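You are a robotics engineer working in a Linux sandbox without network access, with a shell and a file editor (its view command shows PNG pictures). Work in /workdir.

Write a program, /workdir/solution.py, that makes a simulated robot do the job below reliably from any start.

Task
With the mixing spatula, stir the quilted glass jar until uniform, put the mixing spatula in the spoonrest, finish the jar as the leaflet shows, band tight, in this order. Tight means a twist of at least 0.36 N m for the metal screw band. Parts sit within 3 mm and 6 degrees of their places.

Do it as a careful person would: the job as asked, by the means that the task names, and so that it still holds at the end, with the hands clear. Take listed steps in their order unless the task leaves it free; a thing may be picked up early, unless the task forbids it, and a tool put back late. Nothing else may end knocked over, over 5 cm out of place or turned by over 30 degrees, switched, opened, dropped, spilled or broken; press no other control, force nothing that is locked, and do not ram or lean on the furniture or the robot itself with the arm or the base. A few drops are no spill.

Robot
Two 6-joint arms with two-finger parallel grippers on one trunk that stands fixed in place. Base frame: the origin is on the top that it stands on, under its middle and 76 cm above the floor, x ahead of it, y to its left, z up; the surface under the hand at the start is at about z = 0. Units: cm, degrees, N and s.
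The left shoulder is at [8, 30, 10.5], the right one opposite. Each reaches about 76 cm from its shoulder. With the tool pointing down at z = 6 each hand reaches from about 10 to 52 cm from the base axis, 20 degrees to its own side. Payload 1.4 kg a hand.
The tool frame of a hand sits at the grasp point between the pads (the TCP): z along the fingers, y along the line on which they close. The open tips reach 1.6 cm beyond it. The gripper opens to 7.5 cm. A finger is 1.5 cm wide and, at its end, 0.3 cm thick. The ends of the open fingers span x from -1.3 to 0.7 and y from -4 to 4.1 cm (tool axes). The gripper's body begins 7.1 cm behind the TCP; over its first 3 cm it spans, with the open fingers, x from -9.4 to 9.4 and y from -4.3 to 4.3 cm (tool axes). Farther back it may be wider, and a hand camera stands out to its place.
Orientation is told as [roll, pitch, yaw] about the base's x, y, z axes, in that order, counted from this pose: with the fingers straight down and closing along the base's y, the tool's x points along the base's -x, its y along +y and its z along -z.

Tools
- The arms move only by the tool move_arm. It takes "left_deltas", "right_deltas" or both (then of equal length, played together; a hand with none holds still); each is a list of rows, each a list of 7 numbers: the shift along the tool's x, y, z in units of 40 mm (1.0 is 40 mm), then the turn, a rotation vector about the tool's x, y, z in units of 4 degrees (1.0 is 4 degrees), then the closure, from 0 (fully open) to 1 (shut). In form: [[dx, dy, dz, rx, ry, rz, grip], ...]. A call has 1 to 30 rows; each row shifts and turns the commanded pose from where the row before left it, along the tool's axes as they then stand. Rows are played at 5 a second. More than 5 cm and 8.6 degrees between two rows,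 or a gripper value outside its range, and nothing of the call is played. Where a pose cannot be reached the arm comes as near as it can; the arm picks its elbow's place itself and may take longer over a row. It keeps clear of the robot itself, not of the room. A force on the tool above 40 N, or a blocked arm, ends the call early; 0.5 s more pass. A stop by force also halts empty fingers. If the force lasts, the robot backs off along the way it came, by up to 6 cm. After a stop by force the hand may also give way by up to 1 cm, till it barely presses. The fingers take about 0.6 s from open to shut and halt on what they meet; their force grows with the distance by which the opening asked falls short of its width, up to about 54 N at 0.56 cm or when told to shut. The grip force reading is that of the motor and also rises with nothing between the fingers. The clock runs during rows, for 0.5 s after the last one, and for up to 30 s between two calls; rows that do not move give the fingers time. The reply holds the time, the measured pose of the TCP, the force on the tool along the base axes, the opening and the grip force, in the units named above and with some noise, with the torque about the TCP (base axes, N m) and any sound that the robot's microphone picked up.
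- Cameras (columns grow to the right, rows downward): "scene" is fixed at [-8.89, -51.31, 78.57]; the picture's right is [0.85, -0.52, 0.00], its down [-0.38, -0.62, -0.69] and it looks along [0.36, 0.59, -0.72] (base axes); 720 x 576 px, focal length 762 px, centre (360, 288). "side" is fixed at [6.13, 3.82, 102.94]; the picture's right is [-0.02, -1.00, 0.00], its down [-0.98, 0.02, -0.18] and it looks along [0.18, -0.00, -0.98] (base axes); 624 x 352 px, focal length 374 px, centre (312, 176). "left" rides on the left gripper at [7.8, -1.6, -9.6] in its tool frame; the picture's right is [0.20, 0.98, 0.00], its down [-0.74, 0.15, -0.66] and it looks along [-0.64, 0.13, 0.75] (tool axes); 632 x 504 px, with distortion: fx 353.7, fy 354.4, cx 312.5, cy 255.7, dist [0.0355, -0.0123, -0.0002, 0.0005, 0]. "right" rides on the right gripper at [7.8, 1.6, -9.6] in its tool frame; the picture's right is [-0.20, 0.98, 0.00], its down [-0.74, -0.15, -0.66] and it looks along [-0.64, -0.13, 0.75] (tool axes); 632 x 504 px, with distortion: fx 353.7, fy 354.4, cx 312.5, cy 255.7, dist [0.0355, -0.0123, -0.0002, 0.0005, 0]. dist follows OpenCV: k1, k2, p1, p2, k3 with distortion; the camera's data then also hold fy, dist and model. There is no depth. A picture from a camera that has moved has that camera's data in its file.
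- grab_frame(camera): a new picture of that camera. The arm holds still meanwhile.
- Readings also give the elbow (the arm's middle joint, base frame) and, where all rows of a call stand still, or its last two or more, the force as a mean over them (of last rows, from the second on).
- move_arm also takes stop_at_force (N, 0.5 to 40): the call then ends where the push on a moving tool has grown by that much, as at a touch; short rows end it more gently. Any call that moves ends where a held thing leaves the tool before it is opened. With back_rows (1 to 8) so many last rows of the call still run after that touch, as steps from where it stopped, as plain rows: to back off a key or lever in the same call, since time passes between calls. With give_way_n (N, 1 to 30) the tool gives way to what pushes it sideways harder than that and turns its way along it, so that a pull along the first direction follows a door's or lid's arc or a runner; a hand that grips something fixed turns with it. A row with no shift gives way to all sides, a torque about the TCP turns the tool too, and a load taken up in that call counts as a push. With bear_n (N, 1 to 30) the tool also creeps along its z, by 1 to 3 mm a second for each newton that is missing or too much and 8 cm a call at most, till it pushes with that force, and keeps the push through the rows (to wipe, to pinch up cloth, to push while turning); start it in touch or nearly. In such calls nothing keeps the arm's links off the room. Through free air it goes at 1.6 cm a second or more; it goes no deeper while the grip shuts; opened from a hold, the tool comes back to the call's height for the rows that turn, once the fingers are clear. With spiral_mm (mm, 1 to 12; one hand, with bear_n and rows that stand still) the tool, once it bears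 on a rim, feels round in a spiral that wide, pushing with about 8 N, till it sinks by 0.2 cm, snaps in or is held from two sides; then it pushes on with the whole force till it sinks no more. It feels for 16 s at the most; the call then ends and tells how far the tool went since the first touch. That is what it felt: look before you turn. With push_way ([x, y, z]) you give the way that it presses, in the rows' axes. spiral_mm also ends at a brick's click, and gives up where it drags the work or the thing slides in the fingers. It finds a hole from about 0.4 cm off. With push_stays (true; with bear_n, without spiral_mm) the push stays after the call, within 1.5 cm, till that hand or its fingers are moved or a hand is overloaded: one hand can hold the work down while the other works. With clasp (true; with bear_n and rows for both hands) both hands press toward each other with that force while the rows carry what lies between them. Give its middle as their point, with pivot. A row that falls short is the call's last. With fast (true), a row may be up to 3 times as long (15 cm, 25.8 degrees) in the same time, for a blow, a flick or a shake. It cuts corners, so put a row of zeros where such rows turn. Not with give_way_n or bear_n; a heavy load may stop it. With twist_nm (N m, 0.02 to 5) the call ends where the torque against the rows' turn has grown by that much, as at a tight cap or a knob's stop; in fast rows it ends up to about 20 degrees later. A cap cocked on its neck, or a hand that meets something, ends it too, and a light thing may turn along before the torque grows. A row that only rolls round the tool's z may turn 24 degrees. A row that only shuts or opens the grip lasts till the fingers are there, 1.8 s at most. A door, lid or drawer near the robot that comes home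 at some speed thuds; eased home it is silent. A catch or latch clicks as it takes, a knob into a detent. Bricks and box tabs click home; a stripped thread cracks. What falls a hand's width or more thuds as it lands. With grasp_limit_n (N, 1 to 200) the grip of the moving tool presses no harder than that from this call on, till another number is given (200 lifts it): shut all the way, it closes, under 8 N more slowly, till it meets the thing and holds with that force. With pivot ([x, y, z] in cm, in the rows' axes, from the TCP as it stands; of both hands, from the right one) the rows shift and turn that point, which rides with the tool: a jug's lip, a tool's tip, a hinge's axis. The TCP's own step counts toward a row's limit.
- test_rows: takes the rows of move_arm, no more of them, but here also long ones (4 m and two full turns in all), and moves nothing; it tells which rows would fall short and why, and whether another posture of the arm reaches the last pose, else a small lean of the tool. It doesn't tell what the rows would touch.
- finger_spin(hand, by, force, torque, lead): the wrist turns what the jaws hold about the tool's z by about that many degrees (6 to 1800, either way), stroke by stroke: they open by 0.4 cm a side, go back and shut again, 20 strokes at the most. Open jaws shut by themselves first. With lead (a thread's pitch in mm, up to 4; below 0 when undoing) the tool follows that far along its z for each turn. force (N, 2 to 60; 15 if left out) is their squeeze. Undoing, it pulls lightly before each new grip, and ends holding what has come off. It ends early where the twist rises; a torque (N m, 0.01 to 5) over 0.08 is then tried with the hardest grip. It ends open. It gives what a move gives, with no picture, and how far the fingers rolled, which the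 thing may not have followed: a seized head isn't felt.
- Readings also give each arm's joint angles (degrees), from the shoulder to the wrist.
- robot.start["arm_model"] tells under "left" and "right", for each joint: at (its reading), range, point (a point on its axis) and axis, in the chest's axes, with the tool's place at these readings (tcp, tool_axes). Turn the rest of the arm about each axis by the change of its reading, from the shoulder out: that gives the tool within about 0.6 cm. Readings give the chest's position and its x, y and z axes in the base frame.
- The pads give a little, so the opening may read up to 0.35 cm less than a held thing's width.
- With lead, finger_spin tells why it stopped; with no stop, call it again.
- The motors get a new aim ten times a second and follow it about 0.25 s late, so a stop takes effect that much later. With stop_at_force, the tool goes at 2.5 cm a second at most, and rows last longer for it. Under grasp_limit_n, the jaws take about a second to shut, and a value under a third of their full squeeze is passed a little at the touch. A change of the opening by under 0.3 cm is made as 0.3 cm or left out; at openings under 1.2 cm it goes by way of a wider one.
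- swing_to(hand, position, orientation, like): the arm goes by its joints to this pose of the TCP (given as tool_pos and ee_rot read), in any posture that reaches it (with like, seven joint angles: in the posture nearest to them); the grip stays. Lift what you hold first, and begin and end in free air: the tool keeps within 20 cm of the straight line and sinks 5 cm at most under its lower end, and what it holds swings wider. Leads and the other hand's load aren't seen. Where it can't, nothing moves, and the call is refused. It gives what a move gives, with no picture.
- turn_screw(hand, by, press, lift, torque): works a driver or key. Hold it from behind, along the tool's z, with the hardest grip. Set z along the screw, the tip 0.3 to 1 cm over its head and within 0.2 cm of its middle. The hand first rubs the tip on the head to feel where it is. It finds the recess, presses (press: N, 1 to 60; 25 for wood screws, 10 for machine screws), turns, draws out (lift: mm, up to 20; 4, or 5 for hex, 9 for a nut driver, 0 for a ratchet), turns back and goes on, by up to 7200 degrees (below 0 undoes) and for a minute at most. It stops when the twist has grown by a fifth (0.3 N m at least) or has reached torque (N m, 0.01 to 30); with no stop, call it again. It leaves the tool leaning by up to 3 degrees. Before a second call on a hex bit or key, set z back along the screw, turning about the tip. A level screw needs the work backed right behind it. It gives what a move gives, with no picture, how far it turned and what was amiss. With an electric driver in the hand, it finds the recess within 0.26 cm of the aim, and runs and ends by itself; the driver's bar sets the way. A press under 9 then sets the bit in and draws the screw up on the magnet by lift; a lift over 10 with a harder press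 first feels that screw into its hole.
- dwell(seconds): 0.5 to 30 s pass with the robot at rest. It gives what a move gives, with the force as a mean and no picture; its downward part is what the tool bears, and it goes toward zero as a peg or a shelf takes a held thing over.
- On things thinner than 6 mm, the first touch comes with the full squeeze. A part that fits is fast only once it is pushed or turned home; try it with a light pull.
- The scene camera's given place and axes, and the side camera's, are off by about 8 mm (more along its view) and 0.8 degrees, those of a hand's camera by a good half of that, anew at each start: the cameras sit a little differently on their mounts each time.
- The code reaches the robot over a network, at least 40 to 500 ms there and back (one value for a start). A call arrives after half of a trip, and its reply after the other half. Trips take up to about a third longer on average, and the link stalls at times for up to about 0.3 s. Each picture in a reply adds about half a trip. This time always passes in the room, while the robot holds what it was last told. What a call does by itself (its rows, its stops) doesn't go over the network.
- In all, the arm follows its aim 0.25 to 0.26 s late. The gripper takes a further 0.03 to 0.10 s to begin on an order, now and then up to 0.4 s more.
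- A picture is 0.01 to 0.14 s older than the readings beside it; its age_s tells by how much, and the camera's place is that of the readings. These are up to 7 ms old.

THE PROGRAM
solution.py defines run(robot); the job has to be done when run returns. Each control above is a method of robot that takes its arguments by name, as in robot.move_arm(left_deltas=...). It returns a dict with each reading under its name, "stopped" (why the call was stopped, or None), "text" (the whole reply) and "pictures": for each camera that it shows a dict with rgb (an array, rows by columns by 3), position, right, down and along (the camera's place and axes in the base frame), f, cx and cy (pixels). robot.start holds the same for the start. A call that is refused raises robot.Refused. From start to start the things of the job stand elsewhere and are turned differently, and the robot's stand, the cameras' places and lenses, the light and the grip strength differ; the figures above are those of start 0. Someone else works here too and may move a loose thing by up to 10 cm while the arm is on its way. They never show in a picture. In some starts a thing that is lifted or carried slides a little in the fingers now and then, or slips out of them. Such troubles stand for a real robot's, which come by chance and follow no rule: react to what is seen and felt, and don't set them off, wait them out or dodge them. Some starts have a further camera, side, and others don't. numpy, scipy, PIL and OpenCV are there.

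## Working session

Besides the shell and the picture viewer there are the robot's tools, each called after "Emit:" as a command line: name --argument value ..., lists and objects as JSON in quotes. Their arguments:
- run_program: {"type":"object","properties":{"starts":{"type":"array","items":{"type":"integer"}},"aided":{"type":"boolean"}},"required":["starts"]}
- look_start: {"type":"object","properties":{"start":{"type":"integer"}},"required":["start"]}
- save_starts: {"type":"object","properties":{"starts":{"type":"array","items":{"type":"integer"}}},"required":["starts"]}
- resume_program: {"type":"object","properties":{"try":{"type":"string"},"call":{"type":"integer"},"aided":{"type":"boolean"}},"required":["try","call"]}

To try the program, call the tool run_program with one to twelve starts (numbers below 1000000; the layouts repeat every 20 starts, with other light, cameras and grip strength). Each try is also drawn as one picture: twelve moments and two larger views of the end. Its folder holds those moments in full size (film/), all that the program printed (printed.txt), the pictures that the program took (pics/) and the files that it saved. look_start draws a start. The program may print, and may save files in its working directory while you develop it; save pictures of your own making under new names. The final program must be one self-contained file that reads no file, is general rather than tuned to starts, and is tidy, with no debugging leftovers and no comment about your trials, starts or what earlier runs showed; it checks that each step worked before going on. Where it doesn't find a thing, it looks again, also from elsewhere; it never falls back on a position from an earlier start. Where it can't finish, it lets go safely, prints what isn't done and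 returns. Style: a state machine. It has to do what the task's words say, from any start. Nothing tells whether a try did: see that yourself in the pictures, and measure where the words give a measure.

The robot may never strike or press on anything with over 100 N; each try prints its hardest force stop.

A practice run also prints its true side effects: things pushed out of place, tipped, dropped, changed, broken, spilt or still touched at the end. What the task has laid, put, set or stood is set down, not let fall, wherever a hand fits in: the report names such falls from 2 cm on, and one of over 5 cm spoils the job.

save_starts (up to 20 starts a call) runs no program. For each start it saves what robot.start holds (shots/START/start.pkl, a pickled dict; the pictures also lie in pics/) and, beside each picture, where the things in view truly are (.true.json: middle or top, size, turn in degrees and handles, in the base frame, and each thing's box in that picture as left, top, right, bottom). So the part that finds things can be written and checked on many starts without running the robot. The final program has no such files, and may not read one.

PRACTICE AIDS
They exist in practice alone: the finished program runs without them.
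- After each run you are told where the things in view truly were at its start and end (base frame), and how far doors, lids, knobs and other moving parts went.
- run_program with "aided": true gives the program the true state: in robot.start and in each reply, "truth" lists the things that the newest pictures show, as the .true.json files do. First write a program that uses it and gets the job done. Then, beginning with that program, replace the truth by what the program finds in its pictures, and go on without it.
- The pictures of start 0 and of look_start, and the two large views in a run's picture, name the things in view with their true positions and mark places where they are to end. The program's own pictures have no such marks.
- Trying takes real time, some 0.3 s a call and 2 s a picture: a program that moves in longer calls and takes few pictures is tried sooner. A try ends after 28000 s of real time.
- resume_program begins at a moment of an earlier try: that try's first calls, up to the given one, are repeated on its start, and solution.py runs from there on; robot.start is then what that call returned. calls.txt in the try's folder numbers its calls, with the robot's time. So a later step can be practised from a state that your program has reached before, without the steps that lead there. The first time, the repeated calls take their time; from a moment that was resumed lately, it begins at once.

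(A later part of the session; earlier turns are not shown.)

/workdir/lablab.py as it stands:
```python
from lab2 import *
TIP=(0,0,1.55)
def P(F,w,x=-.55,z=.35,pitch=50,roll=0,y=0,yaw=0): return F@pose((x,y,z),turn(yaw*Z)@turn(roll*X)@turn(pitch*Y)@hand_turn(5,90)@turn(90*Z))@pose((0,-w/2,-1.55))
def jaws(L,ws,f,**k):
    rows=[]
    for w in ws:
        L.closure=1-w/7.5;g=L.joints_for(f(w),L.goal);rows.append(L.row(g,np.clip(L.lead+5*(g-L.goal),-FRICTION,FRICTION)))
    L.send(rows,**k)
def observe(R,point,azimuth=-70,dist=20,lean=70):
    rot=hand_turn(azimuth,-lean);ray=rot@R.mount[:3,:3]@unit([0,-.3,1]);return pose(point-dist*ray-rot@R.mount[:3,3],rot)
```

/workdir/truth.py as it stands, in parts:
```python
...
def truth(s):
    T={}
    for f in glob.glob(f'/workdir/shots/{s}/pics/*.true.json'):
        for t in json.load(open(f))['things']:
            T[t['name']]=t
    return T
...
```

```bash
cd /workdir && for f in tmp/collar1.py tmp/pins1.py meas.py hands.py mixlab.py; do echo "=== $f"; cat $f; done
```

```text
=== tmp/collar1.py
import sys; sys.path.insert(0,'/workdir')
from lablab import *
from hands import *
def run(robot):
    with Lab(robot,'043_start8/labelfree',('collar','band')) as b:
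        L,R=b.L,b.O;band=b.d['band'];g,dist=world(8,('collar','jar'))
        def obs(t): v=b.snap(t,R);b.ims[-1]=upright(v,band[:2,3],7,(4,18),25)
        def clr(): W=apply(L.pose,hand(L,2.9));log('   clear',dist(W),cKDTree(apply(R.pose,hand(R,7.5))).query(W)[0].min(),L.goal.round(),R.goal.round())
        R.move(observe(R,band[:3,3]+1.5*Z,-70,25,72))
        col=level([41.7,12.5,.75],1)
        def G(F,up): return F@pose((0,4.95,.5+up),hand_turn(-90,22))@pose((0,0,-1.55))
        L.closure=1-2.9/7.5
        L.move(shifted(L.target,[0,2,1]),shifted(G(col,10),[-7,0,0]),G(col,5),still=1);clr()
        col=b.see('col',COLLAR,col,[.3,.3,.3,0,0,4]);band=b.see('band',BAND,band,[.3,.3,.1,0,0,0],R)
        L.move(G(col,1.5),speed=4);L.settle(G(col,1.5),within=.1);L.move(G(col,0),speed=3);clr();L.shut(40);b.snap('shut')
        hold=inverse(L.pose)@col
        top=level(band[:3,3]+1.6*Z,0)
        L.move(G(col,4),shifted(G(col,10),[-5,-1,0]),shifted(top@inverse(hold),[2,3,2]),shifted(top@inverse(hold),1.5*Z),still=2);clr()
        F=b.see('own',COLLAR,L.pose@hold,[.2,.2,.2,3,2,5]);F=b.see('obs',COLLAR,L.pose@hold,[.2,.2,.2,3,2,5],R);hold=inverse(L.pose)@F
        b.save('collarover',band=band,hold=hold)
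        def B(th,rim,depth): return top@pose((0,-rim,-depth),turn(th*X))@pose((0,3.7,0))@inverse(hold)
        for k in((10,4.05,-1),(10,4.05,.45),(10,3.55,.45),(5,3.55,.5),(0,3.6,.5),(0,3.7,.7)):
            L.move(B(*k),speed=2,still=1);obs(str(k))
        clr();L.dip(.8);obs('dip')
        b.save('collaron',band=band,hold=hold)
=== tmp/pins1.py
import sys; sys.path.insert(0,'/workdir')
from lablab import *
from hands import *
def run(robot):
    with Lab(robot,'044_start8/collaron',('collar','scoop','vial')) as b:
        L,R=b.L,b.O;band=b.d['band'];g,dist=world(8,('collar','jar','scoop','vial'))
        def obs(t): v=b.snap(t,R);b.ims[-1]=upright(v,band[:2,3],7,(3,17),25)
        def clr(): W=apply(L.pose,hand(L,L.opening));log('   clear',dist(W),cKDTree(apply(R.pose,hand(R,7.5))).query(W)[0].min(),L.goal.round())
        L.open(2.9);L.shift(2.5*Z,speed=4);L.closure=1-6.6/7.5
        T=pose(band[:3,3]+1.95*Z,hand_turn(-80,13))@pose((0,0,-1.55))
        L.move(shifted(T,1.5*Z),shifted(T,.3*Z),speed=5);L.dip(.6,TIP);L.goal=L.joints;L.press(22,TIP);obs('press');L.press(0,TIP);L.shift(2.5*Z)
        R.move(observe(R,band[:3,3]+2*Z,-90,27,70),still=1)
        col=b.see('col',COLLAR,level(band[:3,3]+.45*Z),[.2,.2,.2,1,1,4],R);col=level(col[:3,3],heading(col[:,0]))
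        for name,E,pin,gz,ear,deep in(('scoop',SCOOP,level([46,24.5,.75]),4.7,-4.8,4.1),('vial',VIAL,level([46.1,19,.75]),4.1,4.8,3.6)):
            def G(F,up): return F@pose((0,0,gz+up),hand_turn(0,28))@pose((0,0,-1.55))
            L.closure=1-3.4/7.5
            L.move(shifted(G(pin,9),[-8,-5,0]),G(pin,5),still=1);clr()
            pin=b.see('pin',E+SLEEVE,pin,[.3,.3,.1,0,0,0])
            L.move(G(pin,1.5),speed=4,still=1);pin=b.see('pin2',E+SLEEVE,pin,[.2,.2,.1,0,0,0])
            L.move(G(pin,0),speed=3);L.settle(G(pin,0),within=.07);clr();L.shut(25);b.st('shut');hold=inverse(L.pose)@pin
            hole=col@pose((0,ear,1.5))
            L.move(G(pin,3.5),speed=3,still=1);b.st('out');L.move(shifted(G(pin,9),[-8,-5,0]),shifted(hole@inverse(hold),[1,2,1.5]),shifted(hole@inverse(hold),.7*Z),still=2);clr()
            for k in range(2):
                a=b.see('ownc',COLLAR,col,[.2,.2,.1,0,0,1],show=False);o=b.see('obsc',COLLAR,col,[.2,.2,.1,0,0,1],R,show=False)
                va,vo=b.V['ownc'],b.V['obsc'];hole=a@pose((0,ear,1.5));d=hole[:3,3]-apply(o,(0,ear,1.5));vo.camera=shifted(vo.camera,d);vo.tool=shifted(vo.tool,d)
                F,q=fit_edges(STEM+E[:1],L.pose@hold,[va,vo],[.2,.2,.1,2,3,0]);hold=inverse(L.pose)@F;b.V[name+str(k)]=(va,vo,F,a)
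                b.ims+=[overlay(v,STEM+E[:1]+[Circle(.57,hole[2,3]-F[2,3])],F,360) for v in(va,vo)];log('  tip',apply(inverse(hole),F[:3,3]),turn_vector(F),q,d)
                if k==0: T=shifted(hole@inverse(hold),.5*Z);L.move(T,speed=2);L.settle(T,hold[:3,3])
            b.save(name+'over',band=band,hold=hold,col=col,hole=hole)
            L.dip(F[2,3]-hole[2,3]+.7,hold[:3,3]);obs('dip');log('  tip',apply(inverse(hole)@L.pose,hold[:3,3]))
            L.move(shifted(hole@inverse(hold),-deep*Z),speed=2,still=2);obs('in');log('  tip',apply(inverse(hole)@L.pose,hold[:3,3]))
            L.open(3.2);L.shift(4.5*Z,speed=4,still=1);obs('free')
        b.save('done',band=band,col=col)
=== meas.py
from dev import *
def closeups():
    rig=load('006_start8/cal')['rig'];out=[]
    for d in pickle.load(open('/workdir/runs/004_start8/data.pkl','rb'))['data']:
        arm=getattr(rig,d['side']);arm.note(d['r']);v=View(d['pic'],arm.pose@arm.mount);v.tool=arm.pose;v.opening=arm.opening;out.append(v)
    return out
def plane(v,o,a,b,ra,rb,ppc,grid=1):
    A,B=np.meshgrid(np.arange(ra[0],ra[1],1/ppc),np.arange(rb[1],rb[0],-1/ppc))
    uv=v.project(np.array(o)+A[...,None]*a+B[...,None]*b).astype(np.float32)
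    im=cv2.remap(v.rgb,uv[...,0],uv[...,1],cv2.INTER_CUBIC)
    if grid:
      for x in np.arange(np.ceil(ra[0]),ra[1],grid):
        for y in np.arange(np.ceil(rb[0]),rb[1],grid): cv2.circle(im,(int(round((x-ra[0])*ppc)),int(round((rb[1]-y)*ppc))),1,(255,0,0),-1)
        cv2.putText(im,'%g'%x,(int((x-ra[0])*ppc)-5,im.shape[0]-4),0,.35,(255,255,0),1)
      for y in np.arange(np.ceil(rb[0]),rb[1],grid): cv2.putText(im,'%g'%y,(2,int((rb[1]-y)*ppc)+4),0,.35,(255,255,0),1)
    return im
def upright(v,xy,r,rb,ppc):
    o=np.r_[xy,0];a=unit(np.cross(o-v.camera[:3,3],Z));return plane(v,o,a,Z,(-r,r),rb,ppc)
def row(ims,path='tmp/a.png'):
    def h(ims):
        H=max(i.shape[0] for i in ims);return np.hstack([np.pad(i,((0,H-i.shape[0]+4),(0,4),(0,0))) for i in ims])
    rows=[h(r) for r in (ims if isinstance(ims[0],list) else [ims])];W=max(r.shape[1] for r in rows)
    cv2.imwrite('/workdir/'+path,np.vstack([np.pad(r,((0,0),(0,W-r.shape[1]),(0,0))) for r in rows])[:,:,::-1])
def overlay(v,edges,frame,size=420,pad=25):
    eye=apply(inverse(frame),v.camera[:3,3]);P=v.project(apply(frame,np.vstack([e.seen_from(eye)[0] for e in edges])))
    Q=np.clip(P,0,(632,504));c=(Q.min(0)+Q.max(0))/2;h=(Q.max(0)-Q.min(0)).max()/2+pad;s=size/2/h
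    im=cv2.warpAffine(v.rgb,np.array([[s,0,size/2-s*c[0]],[0,s,size/2-s*c[1]]]),(size,size),flags=cv2.INTER_CUBIC)
    ok=sample(clear_mask(v),P[None],cv2.INTER_NEAREST)[0]
    for p,o in zip((P-c)*s+size/2,ok):
        if abs(p).max()<5000: cv2.circle(im,tuple((p*16).astype(int)),12,(255,0,0) if o else (0,80,255),-1,cv2.LINE_AA,4)
    return im
def rzmap(items,rr,zz,ppc=80,arc=(0,180)):
    Rg,Zg=np.meshgrid(np.arange(*rr,1/ppc),np.arange(zz[1],zz[0],-1/ppc));tot=0;n=1e-6
    for v,F in items:
        im=cv2.GaussianBlur(np.log(v.rgb+np.float32(25)),(0,0),.7);g=np.sqrt(((cv2.Sobel(im,5,1,0)/8)**2+(cv2.Sobel(im,5,0,1)/8)**2).mean(2));g=g/(g+.06);m=np.float32(clear_mask(v))
        h=heading(apply(inverse(F),v.camera[:3,3]))
        for a in np.arange(-175,180,10):
            if not arc[0]<=abs(a)<=arc[1]: continue
            uv=v.project(apply(F,Rg[...,None]*direction(a+h)+Zg[...,None]*Z));w=sample(m,uv).min();tot=tot+w*sample(g,uv,cv2.INTER_CUBIC);n+=w
    im=tot/n;im=cv2.applyColorMap(np.uint8(255*(im-im.min())/np.ptp(im)),cv2.COLORMAP_TURBO)[:,:,::-1].copy()
    for r in np.arange(np.ceil(rr[0]*2)/2,rr[1],.5):
        for z in np.arange(np.ceil(zz[0]*2)/2,zz[1],.5):
            p=(int((r-rr[0])*ppc),int((zz[1]-z)*ppc));cv2.circle(im,p,1,(255,255,255),-1)
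            if r%1==0 and z%1==0: cv2.putText(im,'%g,%g'%(r,z),p,0,.35,(255,255,255),1)
    return im
def radial(items,z,rr,arc,y=0):
    r=np.arange(*rr,.02);tot=0;n=1e-6
    for v,F in items:
        im=cv2.GaussianBlur(np.log(v.rgb+np.float32(25)),(0,0),.6);m=np.float32(clear_mask(v));e=apply(inverse(F),v.camera[:3,3])-Y*y
        a=np.arange(-177.5,180,5);a=np.radians(a[(abs(a)>=arc[0])&(abs(a)<=arc[1])]+heading(e))
        uv=v.project(apply(F,np.stack([np.outer(np.cos(a),r),np.outer(np.sin(a),r)+y,np.full((len(a),len(r)),z)],-1)))
        g=np.linalg.norm(np.gradient(sample(im,uv,cv2.INTER_CUBIC),axis=1),axis=2)/1.73/np.linalg.norm(np.gradient(uv,axis=1),axis=2);g=g/(g+.04);w=sample(m,uv).min(1);tot=tot+w@g;n+=w.sum()
    p=tot/n;k=[i for i in range(1,len(r)-1) if p[i]>p[i-1] and p[i]>=p[i+1]];k=sorted(sorted(k,key=lambda i:-p[i])[:5])
    return ' '.join('%.2f(%d)'%(r[i],100*p[i]) for i in k)
=== hands.py
from dev import *
from scipy.spatial import ConvexHull,cKDTree
def surf(P,step=.3):
    P=np.array(P,float);h=ConvexHull(P);out=[]
    for t in h.simplices:
        a,b,c=P[t];n=int(max(np.linalg.norm(b-a),np.linalg.norm(c-a),np.linalg.norm(c-b))/step)+1
        out+=[a+(b-a)*i/n+(c-a)*j/n for i in range(n+1) for j in range(n+1-i)]
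    return np.unique((np.array(out)/step*1.5).round(),axis=0)*step/1.5
def box(lo,hi): return [[x,y,z] for x in(lo[0],hi[0]) for y in(lo[1],hi[1]) for z in(lo[2],hi[2])]
def hand(arm,w):
    P=[surf((FINGER+Y*w/2)*(1,s,1)) for s in(1,-1)]+[surf(box((-10.3,-4.3,-8.7),(1.5,4.3,-7))),surf(box((-7.4,-3,-20),(-1.4,3,-8.7)),.5)]
    P.append(surf(apply(arm.stated_mount,box((-1.4,-1.4,-2.6),(1.4,1.4,.2)))))
    return np.vstack(P)
from truth import truth
def world(s,skip=()):
    t=truth(s);t=t if isinstance(t,dict) else {x['name']:x for x in t}
    g=lambda k:np.array([v for n,v in t.items() if k in n][0]['centre'])
    C=dict(van=(26,34.5,2.1,10.5),lav=(33.5,41.5,1.7,8.2),b=(30,48.5,1.7,8),tub=(48.5,43.5,4.5,8),jar=(31.1,5.1,3.7,10.6),scoop=(*g('scoop')[:2],1.1,8.1),vial=(*g('vial')[:2],1.1,6.3),collar=(*g('collar')[:2],4.5,2.4),ped=(*g('flat')[:2],2.7,2),label=(*(g('label')[:2]+(1.8,0)),3,4),pole=(0,0,3,80),spoon=(35.5,-2.7,2.2,1.8),ram=(51.5,-23,4.5,5))
    def dist(P):
        o={}
        for k,(x,y,r,h) in C.items():
            if k in skip: continue
            a=np.hypot(P[:,0]-x,P[:,1]-y)-r;b=P[:,2]-h;o[k]=np.where((a<0)&(b<0),np.maximum(a,b),np.hypot(np.maximum(a,0),np.maximum(b,0))).min()
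        o['table']=(P[:,2]-.9*((P[:,0]>37)&(P[:,1]>5)&(P[:,1]<34))).min()
        m=(P[:,1]>-12)&(P[:,1]<27)&(P[:,2]<27);o['leaf']=((48.8+.58*P[m,2]-P[m,0])*.865).min() if m.any() else 99
        k=min(o,key=o.get);return '%s %.1f'%(k,o[k])
    return g,dist
=== mixlab.py
from dev import *
from meas import upright,plane
def mixrun(robot,P):
    d=load('009_start8/in',robot);rig=d['rig'];R=rig.robot;arm=rig.right;L=rig.left
    ims=[];V=[];tipl=d['tipl'];c=shifted(d['c'],[-.1,-.15,0]);tip0=apply(c,tipl);n=direction(120);u=direction(30)
    def snap(a,top=False):
        v=a.look();V.append(v);im=plane(v,[30.6,5.1,4.5],X,Y,(-3.5,3.5),(-3.5,3.5),45,0) if top else upright(v,[31.1,5.1],3.5,(-.5,6.5),45);ims.append(im)
        if top: log(len(ims)//2-1,R.t,R.say('spatula','quilted'),'F',arm.force)
    try:
        L.anchor();arm.anchor();q=arm.joints_for(shifted(c,10*Z),arm.goal)
        qs=L.joints_for(pose([26.5,10.5,12.5],hand_turn(-50,25)));qs=L.joints_for(pose([27.5,9.8,6.5],hand_turn(-50,40)));qa=L.goal.copy()
        qt=L.joints_for(view_pose(L,[31.1,5.1,5],-Z,20.5,60,(0,-.45)))
        for p in P:
            p=np.array([(list(x)+[0,0])[:5] for x in p]);p=np.vstack([np.linspace(np.zeros(5),p[0],6),p,np.linspace(p[-1],np.zeros(5),6)])
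            arm.move(c,speed=5);arm.play(postures(arm,tip0,tipl,p));arm.move(c,shifted(c,10*Z),speed=5)
            arm.swing(q-[35,0,0,0,0,0],still=1);L.swing(qs,still=2);snap(L);L.swing(qa)
            L.shift([0,0,7],speed=10);qm=L.goal.copy();L.swing(qt,still=2);snap(L,True);L.swing(qm,qa)
            arm.swing(q,still=1)
        save('out',rig,c=c,V=V,**{k:d[k] for k in ('hold','up','mid','tipl')})
    finally: montage(ims[0::2]+ims[1::2],len(ims)//2,315,'m.png')
S=lambda a:np.sin(np.radians(a));C=lambda a:np.cos(np.radians(a))
def screw(turns,way=1,a=1.2,b=1.8,step=20,lag=90,m=1.8,h=-.5):
    return [(a*C(t),b*S(t),h,m*C(t-way*lag)-a*C(t),m*S(t-way*lag)-b*S(t)) for t in way*np.arange(0,360*turns+1,step)]
def fold(k,h=-.5):
    out=[]
    for i in range(k):
        s=(-1)**i;a=(0,.7,-.7)[i%3];b=(1.9,1.4,1.4)[i%3]
        key=np.array([(a,-s*b,4.5,0,0),(a,-s*b,h,0,0),(a,s*b,h,0,-s*min(2*b,3.0)),(a,s*b,4.5,0,-s*min(2*b,3.0)),(a,s*b,4.5,0,0)])
        for p,q,m in zip(key,key[1:],(4,6,4,5)): out+=list(np.linspace(p,q,m+1)[1:])
    return out

def postures(arm,tip0,tipl,P,lam=25):
    q=arm.goal;Q=[]
    for a,b,h,ta,tb in P:
        for _ in range(3):
            yaw=q[0]+arm.offsets[0]-90;n=direction(yaw+180);u=direction(yaw+90)
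            ax=unit(ta*u+tb*n+8.5*Z);Rr=turn(np.degrees(np.cross(Z,ax)))@hand_turn(yaw,lam-90)
            q=arm.joints_for(pose(tip0+a*u+b*n+h*Z-Rr@tipl,Rr),Q[-1] if Q else arm.goal)
        Q.append(q)
    return Q
```

View /workdir/start0/pics/000_scene.png

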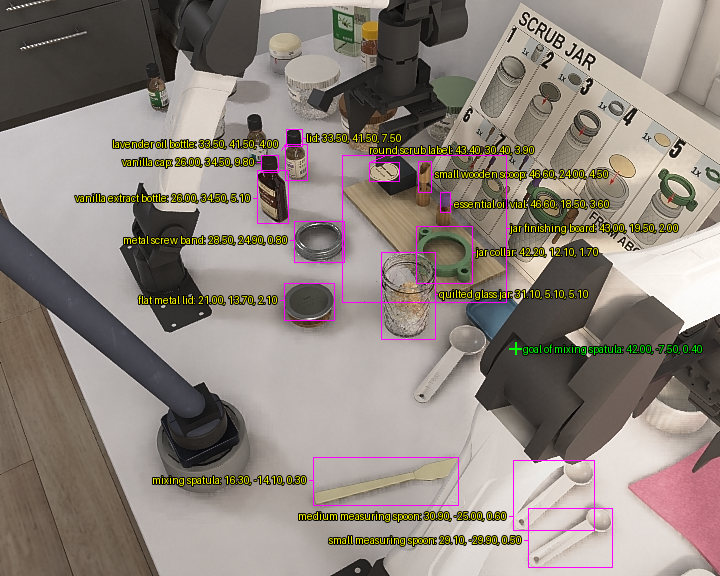

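```bash
cd /workdir && ls runs/009_start8 runs/017_start8 runs/028_start8 | head -50; cat runs/009_start8/log.txt | head -30; cat runs/028_start8/log.txt | head -40; cat truth.py; python3 -c "
from truth import truth
t=truth(8)
t=t if isinstance(t,dict) else {x['name']:x for x in t}
for k,v in t.items(): print(k,{a:b for a,b in v.items() if a not in('name','box')})
"
```

```text
runs/009_start8:
calls.txt
film
film.png
in.pkl
log.txt
m.png
out.pkl
pics
printed.txt
solution.py

runs/017_start8:
bandheld.pkl
calls.txt
film
film.png
lidheld.pkl
lidon.pkl
log.txt
m.png
pics
printed.txt
solution.py

runs/028_start8:
calls.txt
film
film.png
log.txt
m.png
pics
printed.txt
solution.py
third.pkl
0 spatula [31.1, 5.4, 20.6] y-155.0 t90 | quilted [31.1, 5.1, 5.1] y-90.0 t0 tip [30.9   5.08 11.28] w 1.22 F [ 0.18 -0.2   0.12]
1 spatula [31.0, 5.3, 16.0] y-165.0 t90 | quilted [31.1, 5.1, 5.1] y-90.0 t0 tip [30.88  5.07  6.73] w 1.22 F [ 0.35 -0.12  0.77]
2 spatula [31.0, 5.4, 10.9] y-162.0 t90 | quilted [31.1, 5.1, 5.1] y-90.0 t0 tip [30.82  5.07  1.55] w 1.22 F [0.5  0.39 1.08]
saved in call 89
3 spatula [32.3, 4.6, 10.9] y-121.0 t89 | quilted [31.1, 5.1, 5.1] y-90.0 t0 tip [31.81  4.45  1.49] w 1.22 F [-2.7  0.  -0.1]
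4 spatula [32.4, 4.7, 10.8] y-103.0 t89 | quilted [31.1, 5.1, 5.1] y-90.0 t0 tip [31.98  4.45  1.49] w 1.22 F [-0.1 -0.7 -0.1]
5 spatula [32.6, 4.6, 10.8] y-78.0 t89 | quilted [31.1, 5.1, 5.1] y-90.0 t0 tip [32.04  4.46  1.48] w 1.22 F [-2.7 -0.4  0.8]
6 spatula [32.6, 4.6, 10.8] y-74.0 t89 | quilted [31.1, 5.1, 5.1] y-90.0 t0 tip [32.15  4.47  1.5 ] w 1.22 F [ 0.7 -0.7  0.7]
7 spatula [32.6, 4.5, 11.1] y-67.0 t89 | quilted [31.1, 5.1, 5.1] y-90.0 t0 tip [32.08  4.44  1.7 ] w 1.22 F [-1.8 -1.1 -0.1]
8 spatula [32.5, 4.5, 11.0] y-81.0 t89 | quilted [31.1, 5.1, 5.1] y-90.0 t0 tip [31.89  4.3   1.64] w 1.22 F [-4.2  0.6 -1. ]
9 spatula [32.5, 4.4, 11.1] y-64.0 t89 | quilted [31.1, 5.1, 5.1] y-90.0 t0 tip [32.02  4.36  1.71] w 1.22 F [-2.7 -0.4 -0.3]
10 spatula [32.4, 4.4, 11.1] y-74.0 t89 | quilted [31.1, 5.1, 5.1] y-90.0 t0 tip [31.91  4.27  1.71] w 1.22 F [-1.3 -0.9  0. ]
11 spatula [32.5, 4.4, 11.2] y-69.0 t89 | quilted [31.1, 5.1, 5.1] y-90.0 t0 tip [31.97  4.3   1.86] w 1.22 F [-1.9 -0.9 -0.6]
12 spatula [31.3, 4.9, 21.0] y-49.0 t89 | quilted [31.1, 5.1, 5.1] y-90.0 t0 tip [30.95  4.81 11.69] w 1.22 F [-2.7 -0.8 -2. ]
saved out call 110
0 stroke z-1.12 tcp [30.65  4.94 11.03] w 7.16 F [ 1.3 -1.3 15.6] T [0.01 0.35 0.01] quilted [31.2, 5.2, 5.1] y-93.0 t1 | band [31.1, 5.2, 10.1] y-152.0 t1
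1 back z-0.94 tcp [30.82  5.33 11.21] w 7.16 F [ 1.2 -1.5 -0.4] T [-0.03  0.   -0.03] quilted [31.2, 5.4, 5.1] y57.0 t0 | band [31.2, 5.4, 10.1] y-3.0 t0
1 down z-0.98 tcp [30.81  5.35 11.17] w 7.16 F [ 2.5 -1.   3.4] T [ 0.14  0.07 -0.03] quilted [31.1, 5.5, 5.1] y57.0 t0 | band [31.1, 5.5, 10.1] y-3.0 t0
2 stroke z-1.38 tcp [30.65  5.07 10.77] w 7.16 F [ 1.2 -0.  13.7] T [0.   0.32 0.03] quilted [31.1, 5.3, 5.1] y53.0 t1 | band [31.1, 5.4, 9.8] y-153.0 t1
3 back z-1.19 tcp [30.73  5.32 10.96] w 7.16 F [ 1.  -1.6 -0.7] T [-0.06  0.05  0.  ] quilted [31.0, 5.4, 5.1] y-157.0 t0 | band [31.0, 5.3, 9.8] y-3.0 t0
3 down z-1.25 tcp [30.7   5.34 10.9 ] w 7.16 F [ 1.1 -1.1  3. ] T [-0.01  0.11  0.  ] band [31.0, 5.4, 9.8] y-3.0 t0
saved third call 163
3 turn 0 lag 0.4 z-1.51 tcp [30.71  5.28 10.64] w 7.16 F [-1.4  1.2 14. ] T [ 0.03 -0.13  0.09] band [31.0, 5.4, 9.7] y-42.0 t0
4 turn -40 lag 0.9 z-1.53 tcp [30.67  5.12 10.62] w 7.16 F [-0.3  0.2 14.4] T [-0.01  0.01  0.16] quilted [31.0, 5.3, 5.1] y169.0 t0 | band [31.0, 5.3, 9.7] y-82.0 t0
4 turn -50 lag 2.0 z-1.70 tcp [30.5   5.04 10.45] w 7.16 F [ 0.  -0.4 26.8] T [-0.06 -0.05  0.32] quilted [31.0, 5.4, 5.1] y164.0 t0 | band [31.0, 5.4, 9.7] y-90.0 t0
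4 turn -60 lag 2.3 z-2.23 tcp [30.5   5.06  9.92] w 7.16 F [ 0.1  0.  34. ] T [-0.11  0.15  0.3 ] quilted [31.0, 5.3, 5.1] y157.0 t0 | band [31.0, 5.3, 9.7] y-100.0 t0
4 turn -70 lag 2.1 z-2.24 tcp [30.58  4.92  9.91] w 7.16 F [ 0.   0.1 33.6] T [-0.09  0.21  0.31] quilted [31.1, 5.1, 5.1] y147.0 t0 | band [31.1, 5.1, 9.7] y-110.0 t0
5 turn -80 lag 2.1 z-2.30 tcp [30.61  4.7   9.84] w 7.16 F [ 0.5 -0.1 33.7] T [-0.07  0.34  0.29] quilted [31.2, 4.9, 5.1] y137.0 t0 | band [31.2, 4.9, 9.7] y-120.0 t0
5 turn -90 lag 2.0 z-2.30 tcp [30.61  4.44  9.85] w 7.16 F [ 0.5 -1.1 34.4] T [0.   0.41 0.28] quilted [31.2, 4.6, 5.1] y127.0 t0 | band [31.2, 4.6, 9.7] y-130.0 t0
5 turn -100 lag 1.8 z-2.34 tcp [30.45  4.18  9.81] w 7.16 F [ 0.5 -1.2 34.9] T [0.03 0.5  0.2 ] quilted [31.0, 4.3, 5.1] y117.0 t0 | band [31.0, 4.3, 9.7] y-141.0 t0
5 turn -110 lag 1.5 z-2.39 tcp [30.2   3.95  9.75] w 7.18 F [ 0.6 -2.1 34.8] T [0.23 0.62 0.14] quilted [30.8, 4.1, 5.1] y106.0 t0 | band [30.8, 4.1, 9.7] y-151.0 t0
6 turn -120 lag 1.3 z-2.39 tcp [29.97  3.8   9.75] w 7.18 F [-0.6 -2.3 35. ] T [0.34 0.6  0.16] quilted [30.5, 3.8, 5.1] y96.0 t0 | band [30.5, 3.8, 9.7] y-162.0 t1
6 turn -130 lag 0.9 z-2.41 tcp [29.66  3.72  9.73] w 7.18 F [-1.  -2.9 35.6] T [0.46 0.49 0.14] quilted [30.2, 3.6, 5.1] y85.0 t1 | band [30.2, 3.6, 9.7] y-172.0 t1
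6 turn -140 lag 1.1 z-2.41 tcp [29.29  3.67  9.73] w 7.18 F [-1.8 -3.9 37.6] T [0.55 0.47 0.15] quilted [29.8, 3.5, 5.1] y75.0 t1 | band [29.8, 3.6, 9.7] y177.0 t1
import json,glob
def truth(s):
    T={}
    for f in glob.glob(f'/workdir/shots/{s}/pics/*.true.json'):
        for t in json.load(open(f))['things']:
            T[t['name']]=t
    return T
if __name__=='__main__':
    names=['mixing spatula','quilted glass jar','spoonrest inside','flat metal lid','metal screw band','jar finishing board','round scrub label','jar collar','small wooden scoop','essential oil vial']
    for n in names:
        print(n)
        for s in range(20):
            t=truth(s).get(n)
            if t: print('  ',s,t.get('centre',t.get('top')),t['size'],t['yaw'],t.get('foot_top_z'))
            else: print('  ',s,None)
    print(set(n for s in range(20) for n in truth(s)))
mixing spatula {'centre': [24.7, -13.4, 0.3], 'size': [17.5, 2.1, 0.5], 'yaw': -8.0, 'tilt': 0, 'foot_top_z': [0.0, 0.5]}
quilted glass jar {'centre': [31.1, 5.1, 5.1], 'size': [6.6, 6.6, 10.1], 'yaw': -90.0, 'tilt': 0, 'foot_top_z': [0.0, 10.1]}
spoonrest inside {'top': [42.0, -7.5, 0.4], 'size': [20.0, 6.0], 'yaw': -90.0}
flat metal lid {'centre': [26.0, 14.8, 2.1], 'size': [6.8, 6.8, 0.2], 'yaw': -86.0, 'tilt': 0, 'foot_top_z': [2.0, 2.2]}
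round scrub label {'centre': [42.6, 30.9, 3.9], 'size': [4.8, 4.8, 0.0], 'yaw': -88.0, 'tilt': 0, 'foot_top_z': [3.9, 4.0]}
jar collar {'centre': [41.9, 12.6, 1.7], 'size': [11.6, 8.1, 1.5], 'yaw': -88.0, 'tilt': 0, 'foot_top_z': [0.9, 2.4]}
small wooden scoop {'centre': [46.0, 24.6, 4.5], 'size': [1.8, 1.8, 7.2], 'yaw': -88.0, 'tilt': 0, 'foot_top_z': [0.9, 8.1]}
essential oil vial {'centre': [46.1, 19.1, 3.6], 'size': [1.4, 1.4, 5.4], 'yaw': -88.0, 'tilt': 0, 'foot_top_z': [0.9, 6.3]}
metal screw band {'centre': [28.5, 24.9, 0.8], 'size': [7.3, 7.3, 1.6], 'yaw': -60.0, 'tilt': 0, 'foot_top_z': [0.0, 1.6]}
jar finishing board {'centre': [42.5, 20.0, 2.0], 'size': [28.0, 11.0, 3.9], 'yaw': -88.0, 'tilt': 0, 'foot_top_z': [0.0, 3.9]}
lid {'centre': [33.5, 41.5, 7.5], 'size': [2.4, 2.4, 1.8], 'yaw': -80.0, 'tilt': 0, 'foot_top_z': [6.6, 8.4]}
vanilla cap {'centre': [26.0, 34.5, 9.8], 'size': [2.4, 2.4, 1.5], 'yaw': -78.0, 'tilt': 0, 'foot_top_z': [9.0, 10.5]}
medium measuring spoon {'centre': [30.9, -25.0, 0.6], 'size': [11.6, 3.3, 1.2], 'yaw': 7.0, 'tilt': 0, 'foot_top_z': [0.0, 1.3]}
small measuring spoon {'centre': [29.1, -29.9, 0.5], 'size': [10.6, 2.7, 1.0], 'yaw': -2.0, 'tilt': 0, 'foot_top_z': [0.0, 1.0]}
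lavender oil bottle {'centre': [33.5, 41.5, 4.0], 'size': [3.2, 3.2, 8.0], 'yaw': -80.0, 'tilt': 0, 'foot_top_z': [0.0, 8.0]}
vanilla extract bottle {'centre': [26.0, 34.5, 5.1], 'size': [4.6, 2.5, 10.2], 'yaw': -78.0, 'tilt': 0, 'foot_top_z': [0.0, 10.2]}
```

```bash
cd /workdir && cat runs/030_start8/log.txt | cut -c1-230; cat runs/043_start8/log.txt | cut -c1-200 | head -30; cat runs/045_start8/log.txt | cut -c1-200 | head -60
```

```text
0 right [30.56  5.21  8.77] t0.0 y0.0 q0.56 tcp [26.34 10.54  9.92] w 7.51 F [ 0.6 -0.4  0. ] T [0.03 0.01 0.04] quilted [31.0, 5.4, 5.1] y-157.0 t0 | band [31.0, 5.4, 9.8] y-3.0 t0
1 held tcp [31.06  4.13  5.2 ] w 6.12 F [1.5 0.3 0. ] T [0.01 0.03 0.03] quilted [30.9, 5.4, 5.1] y-157.0 t0 | band [30.9, 5.4, 9.8] y-3.0 t0
2 left [30.89  5.32  9.09] t0.0 y0.0 q0.53 tcp [25.2   7.37  9.85] w 7.51 F [0.2 0.8 0. ] T [-0.03  0.02  0.  ] 
saved twohand call 177
3 gripped tcp [30.06  5.5  10.03] w 7.22 F [-3.   0.6  0.2] T [-0.04  0.04  0.07] band [30.9, 5.4, 9.8] y1.0 t0
yaw -40 tcp [30.08  5.79 10.01] w 7.22 F [ 0.7 -2.6 -0.3] T [-0.02  0.02  0.06] quilted [30.8, 5.5, 5.1] y-157.0 t0 | band [30.8, 5.5, 9.8] y-19.0 t0
   lagL [ 0.31  0.76 -0.13  0.64 -0.11  0.57] lagR [-0.12  0.75 -0.05  0.01  0.12  0.21] TR [-0.01  0.04 -0.07] FR [ 1.56  1.   -0.27]
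yaw -55 tcp [30.17  5.91  9.99] w 7.22 F [-1.8 -0.5  0.3] T [-0.08 -0.1   0.04] band [30.8, 5.5, 9.8] y-34.0 t0
   lagL [ 0.32 -0.4   0.76 -0.28 -0.11  0.62] lagR [-0.07  0.77 -0.09  0.05  0.14  0.36] TR [ 0.02  0.09 -0.02] FR [1.55 1.47 0.18]
yaw -62 tcp [30.27  5.97  9.98] w 7.22 F [-2.1 -0.4 -0. ] T [0.02 0.01 0.04] band [30.8, 5.5, 9.7] y-41.0 t0
   lagL [ 0.42 -0.35  0.98 -0.75  0.14  0.81] lagR [-0.07  0.69  0.04 -0.12  0.15  0.52] TR [-0.02  0.01 -0.08] FR [1.39 0.83 0.  ]
yaw -69 tcp [30.32  5.98  9.99] w 7.22 F [-2.6 -1.   0.1] T [-0.04 -0.05  0.21] band [30.9, 5.6, 9.7] y-48.0 t0
   lagL [ 0.39 -0.37  0.92 -0.64  0.18  0.92] lagR [-0.07  0.75  0.   -0.07  0.06  0.59] TR [-0.02  0.08 -0.13] FR [ 0.79  0.98 -0.13]
yaw -76 tcp [30.51  6.11  9.98] w 7.22 F [-2.6 -1.6  0.2] T [ 0.08 -0.02  0.29] quilted [30.9, 5.6, 5.1] y-158.0 t1 | band [30.9, 5.6, 9.7] y-54.0 t1
   lagL [ 0.57 -0.63  1.28 -1.21  1.05  1.91] lagR [-0.04  0.68  0.05 -0.14  0.1   1.13] TR [-0.11  0.05 -0.25] FR [0.85 1.66 0.3 ]
yaw -83 tcp [30.66  6.15 10.03] w 7.22 F [-2.7 -2.3  0.1] T [-0.05 -0.03  0.42] quilted [31.0, 5.6, 5.1] y-158.0 t1 | band [31.1, 5.7, 9.8] y-61.0 t1
   lagL [ 0.32 -0.31  0.44  0.13  0.96  1.69] lagR [-0.04  0.72 -0.02 -0.18  0.06  1.9 ] TR [-0.06  0.08 -0.41] FR [0.28 2.21 0.15]
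yaw -90 tcp [30.86  6.19 10.03] w 7.22 F [-2.6 -2.3  0.1] T [0.   0.01 0.5 ] band [31.1, 5.7, 9.7] y-67.0 t1
   lagL [ 0.49 -0.49  0.66 -0.51  1.53  2.39] lagR [-0.05  0.71 -0.04 -0.19  0.07  2.12] TR [-0.08  0.09 -0.5 ] FR [0.61 1.92 0.18]
yaw -97 tcp [30.97  6.28 10.05] w 7.18 F [-2.4 -1.8  0. ] T [-0.04  0.07  0.59] quilted [31.1, 5.7, 5.1] y-159.0 t2 | band [31.2, 5.8, 9.8] y-71.0 t2
   lagL [ 0.18 -0.76  0.9  -1.02  1.67  3.22] lagR [-0.04  0.6   0.11 -0.39  0.03  3.09] TR [-0.06  0.04 -0.6 ] FR [ 0.38  2.   -0.31]
yaw -104 tcp [31.14  6.47 10.06] w 7.16 F [-1.9 -2.3  0.1] T [0.01 0.09 0.94] quilted [31.2, 5.8, 5.2] y-163.0 t3 | band [31.4, 5.9, 9.8] y-75.0 t3
   lagL [-0.19 -0.82  0.86 -1.07  1.57  3.85] lagR [-0.12  0.65 -0.01 -0.32  0.04  3.41] TR [-0.03 -0.03 -0.97] FR [0.51 2.37 0.21]
dy -0.04
0 peel tcp [44.09 30.6   8.7 ] w 0.02 F [1.6 0.1 0.2] T [-0.04  0.04 -0.03] label [44.8, 31.1, 6.4] y-87.0 t43 | band [30.7, 5.5, 9.7] y-64.0 t0 | board [42.8, 20.1, 2.0] y-89.0 t0
1 band [30.36  5.18  8.83] t0.0 y0.0 q0.68 tcp [40.69 30.41 13.83] w 0.02 F [1.  0.  0.5] T [ 0.01  0.03 -0.02] label [43.1, 31.0, 12.3] y-87.0 t28
2 lab [30.27  5.11 11.22] t19.4 y-29.8 q0.91 tcp [27.98  6.33 12.92] w 0.02 F [-0.2  1.  -0.4] T [ 0.04 -0.01  0.01] label [30.7, 5.5, 11.4] y-119.0 t22
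  tip in label [-1.62  0.06  0.07] rot [ 0.14 19.42  0.13] edge-top [ 2.22 -0.1   0.24]
3 lab2 [30.42  5.1  11.28] t23.2 y-29.4 q0.92 tcp [28.18  6.34 13.08] w 0.02 F [-0.6  1.6 -1.4] T [-0.01 -0.01 -0.02] label [30.8, 5.5, 11.5] y-119.0 t25
  tip in label [-1.63  0.12  0.05] rot [ 0.36 23.19  0.52] edge-top [ 2.3  -0.02  0.15]
4 down tcp [28.25  6.18 11.96] w 0.02 F [-0.7  1.   1.8] T [-0.05  0.03  0.02] label [31.0, 5.3, 10.7] y-119.0 t2 | band [30.7, 5.4, 9.7] y-64.0 t0
tip -1.28 -0.03 0.65
saved labeldown call 223
5 p90 tcp [29.61  5.55 12.51] w 0.02 F [-1.5  0.1  1.3] T [ 0.02 -0.03  0.  ] label [31.2, 5.4, 10.8] y-120.0 t1 | band [30.8, 5.5, 9.7] y-65.0 t0
6 press tcp [29.64  5.54 12.5 ] w 0.02 F [-0.5  0.4  4.4] T [-0.04 -0.01 -0.03] label [31.2, 5.5, 10.8] y-119.0 t0
7 open tcp [29.18  5.89 12.08] w 0.81 F [ 1.8 -1.4  3.6] T [ 0.03 -0.03  0.  ] label [31.0, 5.4, 10.7] y-125.0 t0
8 open tcp [28.92  5.86 11.87] w 1.6 F [ 1.7 -1.4  2.4] T [-0.01  0.03 -0.01] label [30.9, 5.5, 10.4] y-119.0 t0 | band [30.8, 5.5, 9.7] y-64.0 t0
9 open tcp [28.86  5.78 11.88] w 2.48 F [ 2.  -1.7  2.3] T [-0.04 -0.01  0.02] label [30.6, 5.5, 10.4] y-117.0 t2 | band [30.5, 5.5, 9.8] y-64.0 t2
10 open tcp [28.66  5.79 11.99] w 3.49 F [ 2.2 -1.7  3.2] T [-0.04 -0.04  0.03] label [30.0, 5.7, 10.6] y-115.0 t5 | band [30.0, 5.7, 9.9] y-64.0 t5
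11 up tcp [28.16  6.57 13.77] w 3.49 F [ 0.1  0.  -0.4] T [-0.04  0.01 -0.04] label [30.8, 5.5, 10.4] y-117.0 t0 | band [30.8, 5.5, 9.7] y-64.0 t0
saved labelfree call 239
0 press tcp [30.34  5.55 12.01] w 6.61 F [ 0.2  0.3 21.9] T [0.04 0.23 0.02] collar [30.7, 5.5, 10.0] y-89.0 t0 | scoop [46.3, 24.7, 4.5] y-90.0 t0 | vial [46.4, 19.2, 3.6] y-90.0 t0
1 col [30.46  5.06  9.22] t0.5 y0.3 q0.68 tcp [30.35  5.5  14.65] w 6.61 F [-0.1  0.8 -1.3] T [ 0.01 -0.01  0.02] 
   clear label 6.1 26.8 [ 8. 11. 95. 45. 93.  8.]
2 pin [46.02 24.34  0.63] t0.0 y0.0 q0.76 tcp [45.14 24.58 11.69] w 3.38 F [-1.3  1.1 -0.5] T [ 0.02  0.03 -0.01] 
3 pin2 [46.12 24.4   0.51] t0.0 y0.0 q0.76 tcp [45.3  24.34  8.2 ] w 3.38 F [-0.7  0.7 -0.3] T [0.03 0.   0.01] 
   clear label 1.8 27.3 [  8.  13. 105.  33.  93.   8.]
shut tcp [45.37 24.36  6.52] w 1.69 F [-0.8 -0.   0.4] T [ 0.04 -0.01  0.01] scoop [46.3, 24.6, 4.5] y-90.0 t0
out tcp [45.32 24.37  9.98] w 1.69 F [-2.6  0.9 -1.3] T [-0.04  0.    0.  ] scoop [46.3, 24.7, 8.0] y-90.0 t0 | vial [46.3, 19.1, 3.6] y-90.0 t0
   clear pole 12.0 3.41 [ 56.  15.  76.  72. 112.  54.]
3 ownc [30.25  5.37  9.2 ] t0.0 y0.5 q0.64 tcp [29.6   0.3  17.24] w 1.69 F [-0.5  1.6 -1.6] T [-0.04  0.01 -0.05] scoop [30.7, 0.4, 15.1] y-90.0 t0
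3 obsc [30.36  5.15  9.21] t0.0 y0.7 q0.51 tcp [29.6   0.3  17.24] w 1.69 F [-0.5  1.6 -1.6] T [-0.04  0.01 -0.05] 
  tip [-0.16 -0.29  0.73] [-0.16  0.88  0.21] 0.87 [-0.12  0.22 -0.01]
5 ownc [30.23  5.33  9.23] t0.0 y0.6 q0.66 tcp [29.68  0.54 16.86] w 1.69 F [ 0.4 -0.5  0.3] T [ 0.   -0.01 -0.01] scoop [30.8, 0.7, 14.6] y-90.0 t1
5 obsc [30.37  5.18  9.18] t0.0 y0.1 q0.47 tcp [29.68  0.54 16.86] w 1.69 F [ 0.4 -0.5  0.3] T [ 0.   -0.01 -0.01] 
  tip [0.01 0.06 0.32] [0.28 0.96 0.39] 0.86 [-0.1   0.15  0.05]
saved scoopover call 288
8 dip tcp [29.75  0.45 15.93] w 1.69 F [-0.4  0.1 -0.1] T [ 0.   -0.01 -0.02] collar [30.8, 5.5, 10.0] y-90.0 t0 | scoop [30.8, 0.7, 13.7] y-90.0 t2
  tip [-0.    0.1  -0.62]
9 in tcp [29.59  0.43 12.4 ] w 1.69 F [ 1.  -1.3  0.9] T [ 0.   -0.02 -0.02] collar [30.8, 5.4, 10.0] y-91.0 t1 | scoop [30.7, 0.6, 10.2] y-89.0 t1
  tip [ 0.01 -0.08 -4.13]
10 free tcp [29.49  0.55 16.77] w 3.2 F [-0.8  1.1 -2.2] T [-0.01 -0.02  0.03] collar [30.8, 5.4, 10.0] y-91.0 t0 | scoop [30.7, 0.6, 10.2] y-90.0 t1
   clear leaf 7.0 21.48 [17. 14. 93. 45. 97. 16.]
11 pin [46.03 18.88  0.62] t0.0 y0.0 q0.65 tcp [45.22 19.09 11.07] w 3.49 F [-1.7  0.5 -1.2] T [0.03 0.01 0.04] 
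12 pin2 [46.09 18.88  0.49] t0.0 y0.0 q0.69 tcp [45.23 18.88  7.56] w 3.49 F [-0.1 -0.7  0.5] T [0.02 0.03 0.02] 
   clear table 3.4 22.27 [ 17.  16. 102.  34.  98.  16.]
shut tcp [45.32 18.96  6.01] w 1.31 F [ 0.4 -0.2  0.3] T [0.   0.   0.07] vial [46.3, 19.2, 3.6] y-90.0 t1
out tcp [45.23 18.91  9.19] w 1.3 F [-1.   0.2 -1.8] T [-0.01 -0.04  0.02] vial [46.2, 19.1, 6.8] y-90.0 t1
   clear ped 13.3 12.17 [ 45.  -3.  98.  64. 109.  43.]
12 ownc [30.37  5.35  9.18] t0.0 y-1.0 q0.57 tcp [29.71  9.88 16.77] w 1.3 F [0.  0.4 0.3] T [0.02 0.   0.  ] vial [30.7, 10.0, 14.2] y-90.0 t1
12 obsc [30.41  5.1   9.23] t0.0 y-0.9 q0.59 tcp [29.71  9.88 16.77] w 1.3 F [0.  0.4 0.3] T [0.02 0.   0.  ] 
  tip [-0.06 -0.26  0.76] [0.12 0.26 0.17] 0.69 [-0.04  0.25 -0.06]
14 ownc [30.38  5.38  9.18] t0.0 y-0.8 q0.56 tcp [29.79 10.21 16.48] w 1.3 F [ 0.4 -0.3  0.7] T [ 0.01  0.02 -0.03] vial [30.8, 10.3, 13.9] y-91.0 t1
14 obsc [30.39  5.11  9.23] t0.0 y-0.7 q0.59 tcp [29.79 10.21 16.48] w 1.3 F [ 0.4 -0.3  0.7] T [ 0.01  0.02 -0.03] 
  tip [0.02 0.03 0.51] [ 0.47  0.66 -1.14] 0.67 [-0.01  0.27 -0.05]
saved vialover call 317
17 dip tcp [29.89 10.08 15.25] w 1.3 F [-0.3  0.4  0.3] T [ 0.01 -0.01 -0.03] collar [30.8, 5.4, 10.0] y-90.0 t0 | scoop [30.8, 0.6, 10.2] y-89.0 t1 | vial [30.8, 10.2, 12.7] y-91.0 t2
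  tip [-0.05  0.06 -0.73]
18 in tcp [29.75 10.17 12.45] w 1.3 F [ 1.1 -1.1  1. ] T [ 0.01  0.04 -0.03] vial [30.8, 10.2, 9.9] y-91.0 t2
  tip [ 0.05 -0.05 -3.51]
19 free tcp [29.66 10.24 16.62] w 3.2 F [-0.1  1.5 -0.6] T [0.01 0.01 0.  ] vial [30.8, 10.2, 9.8] y-91.0 t0
saved done call 324
```

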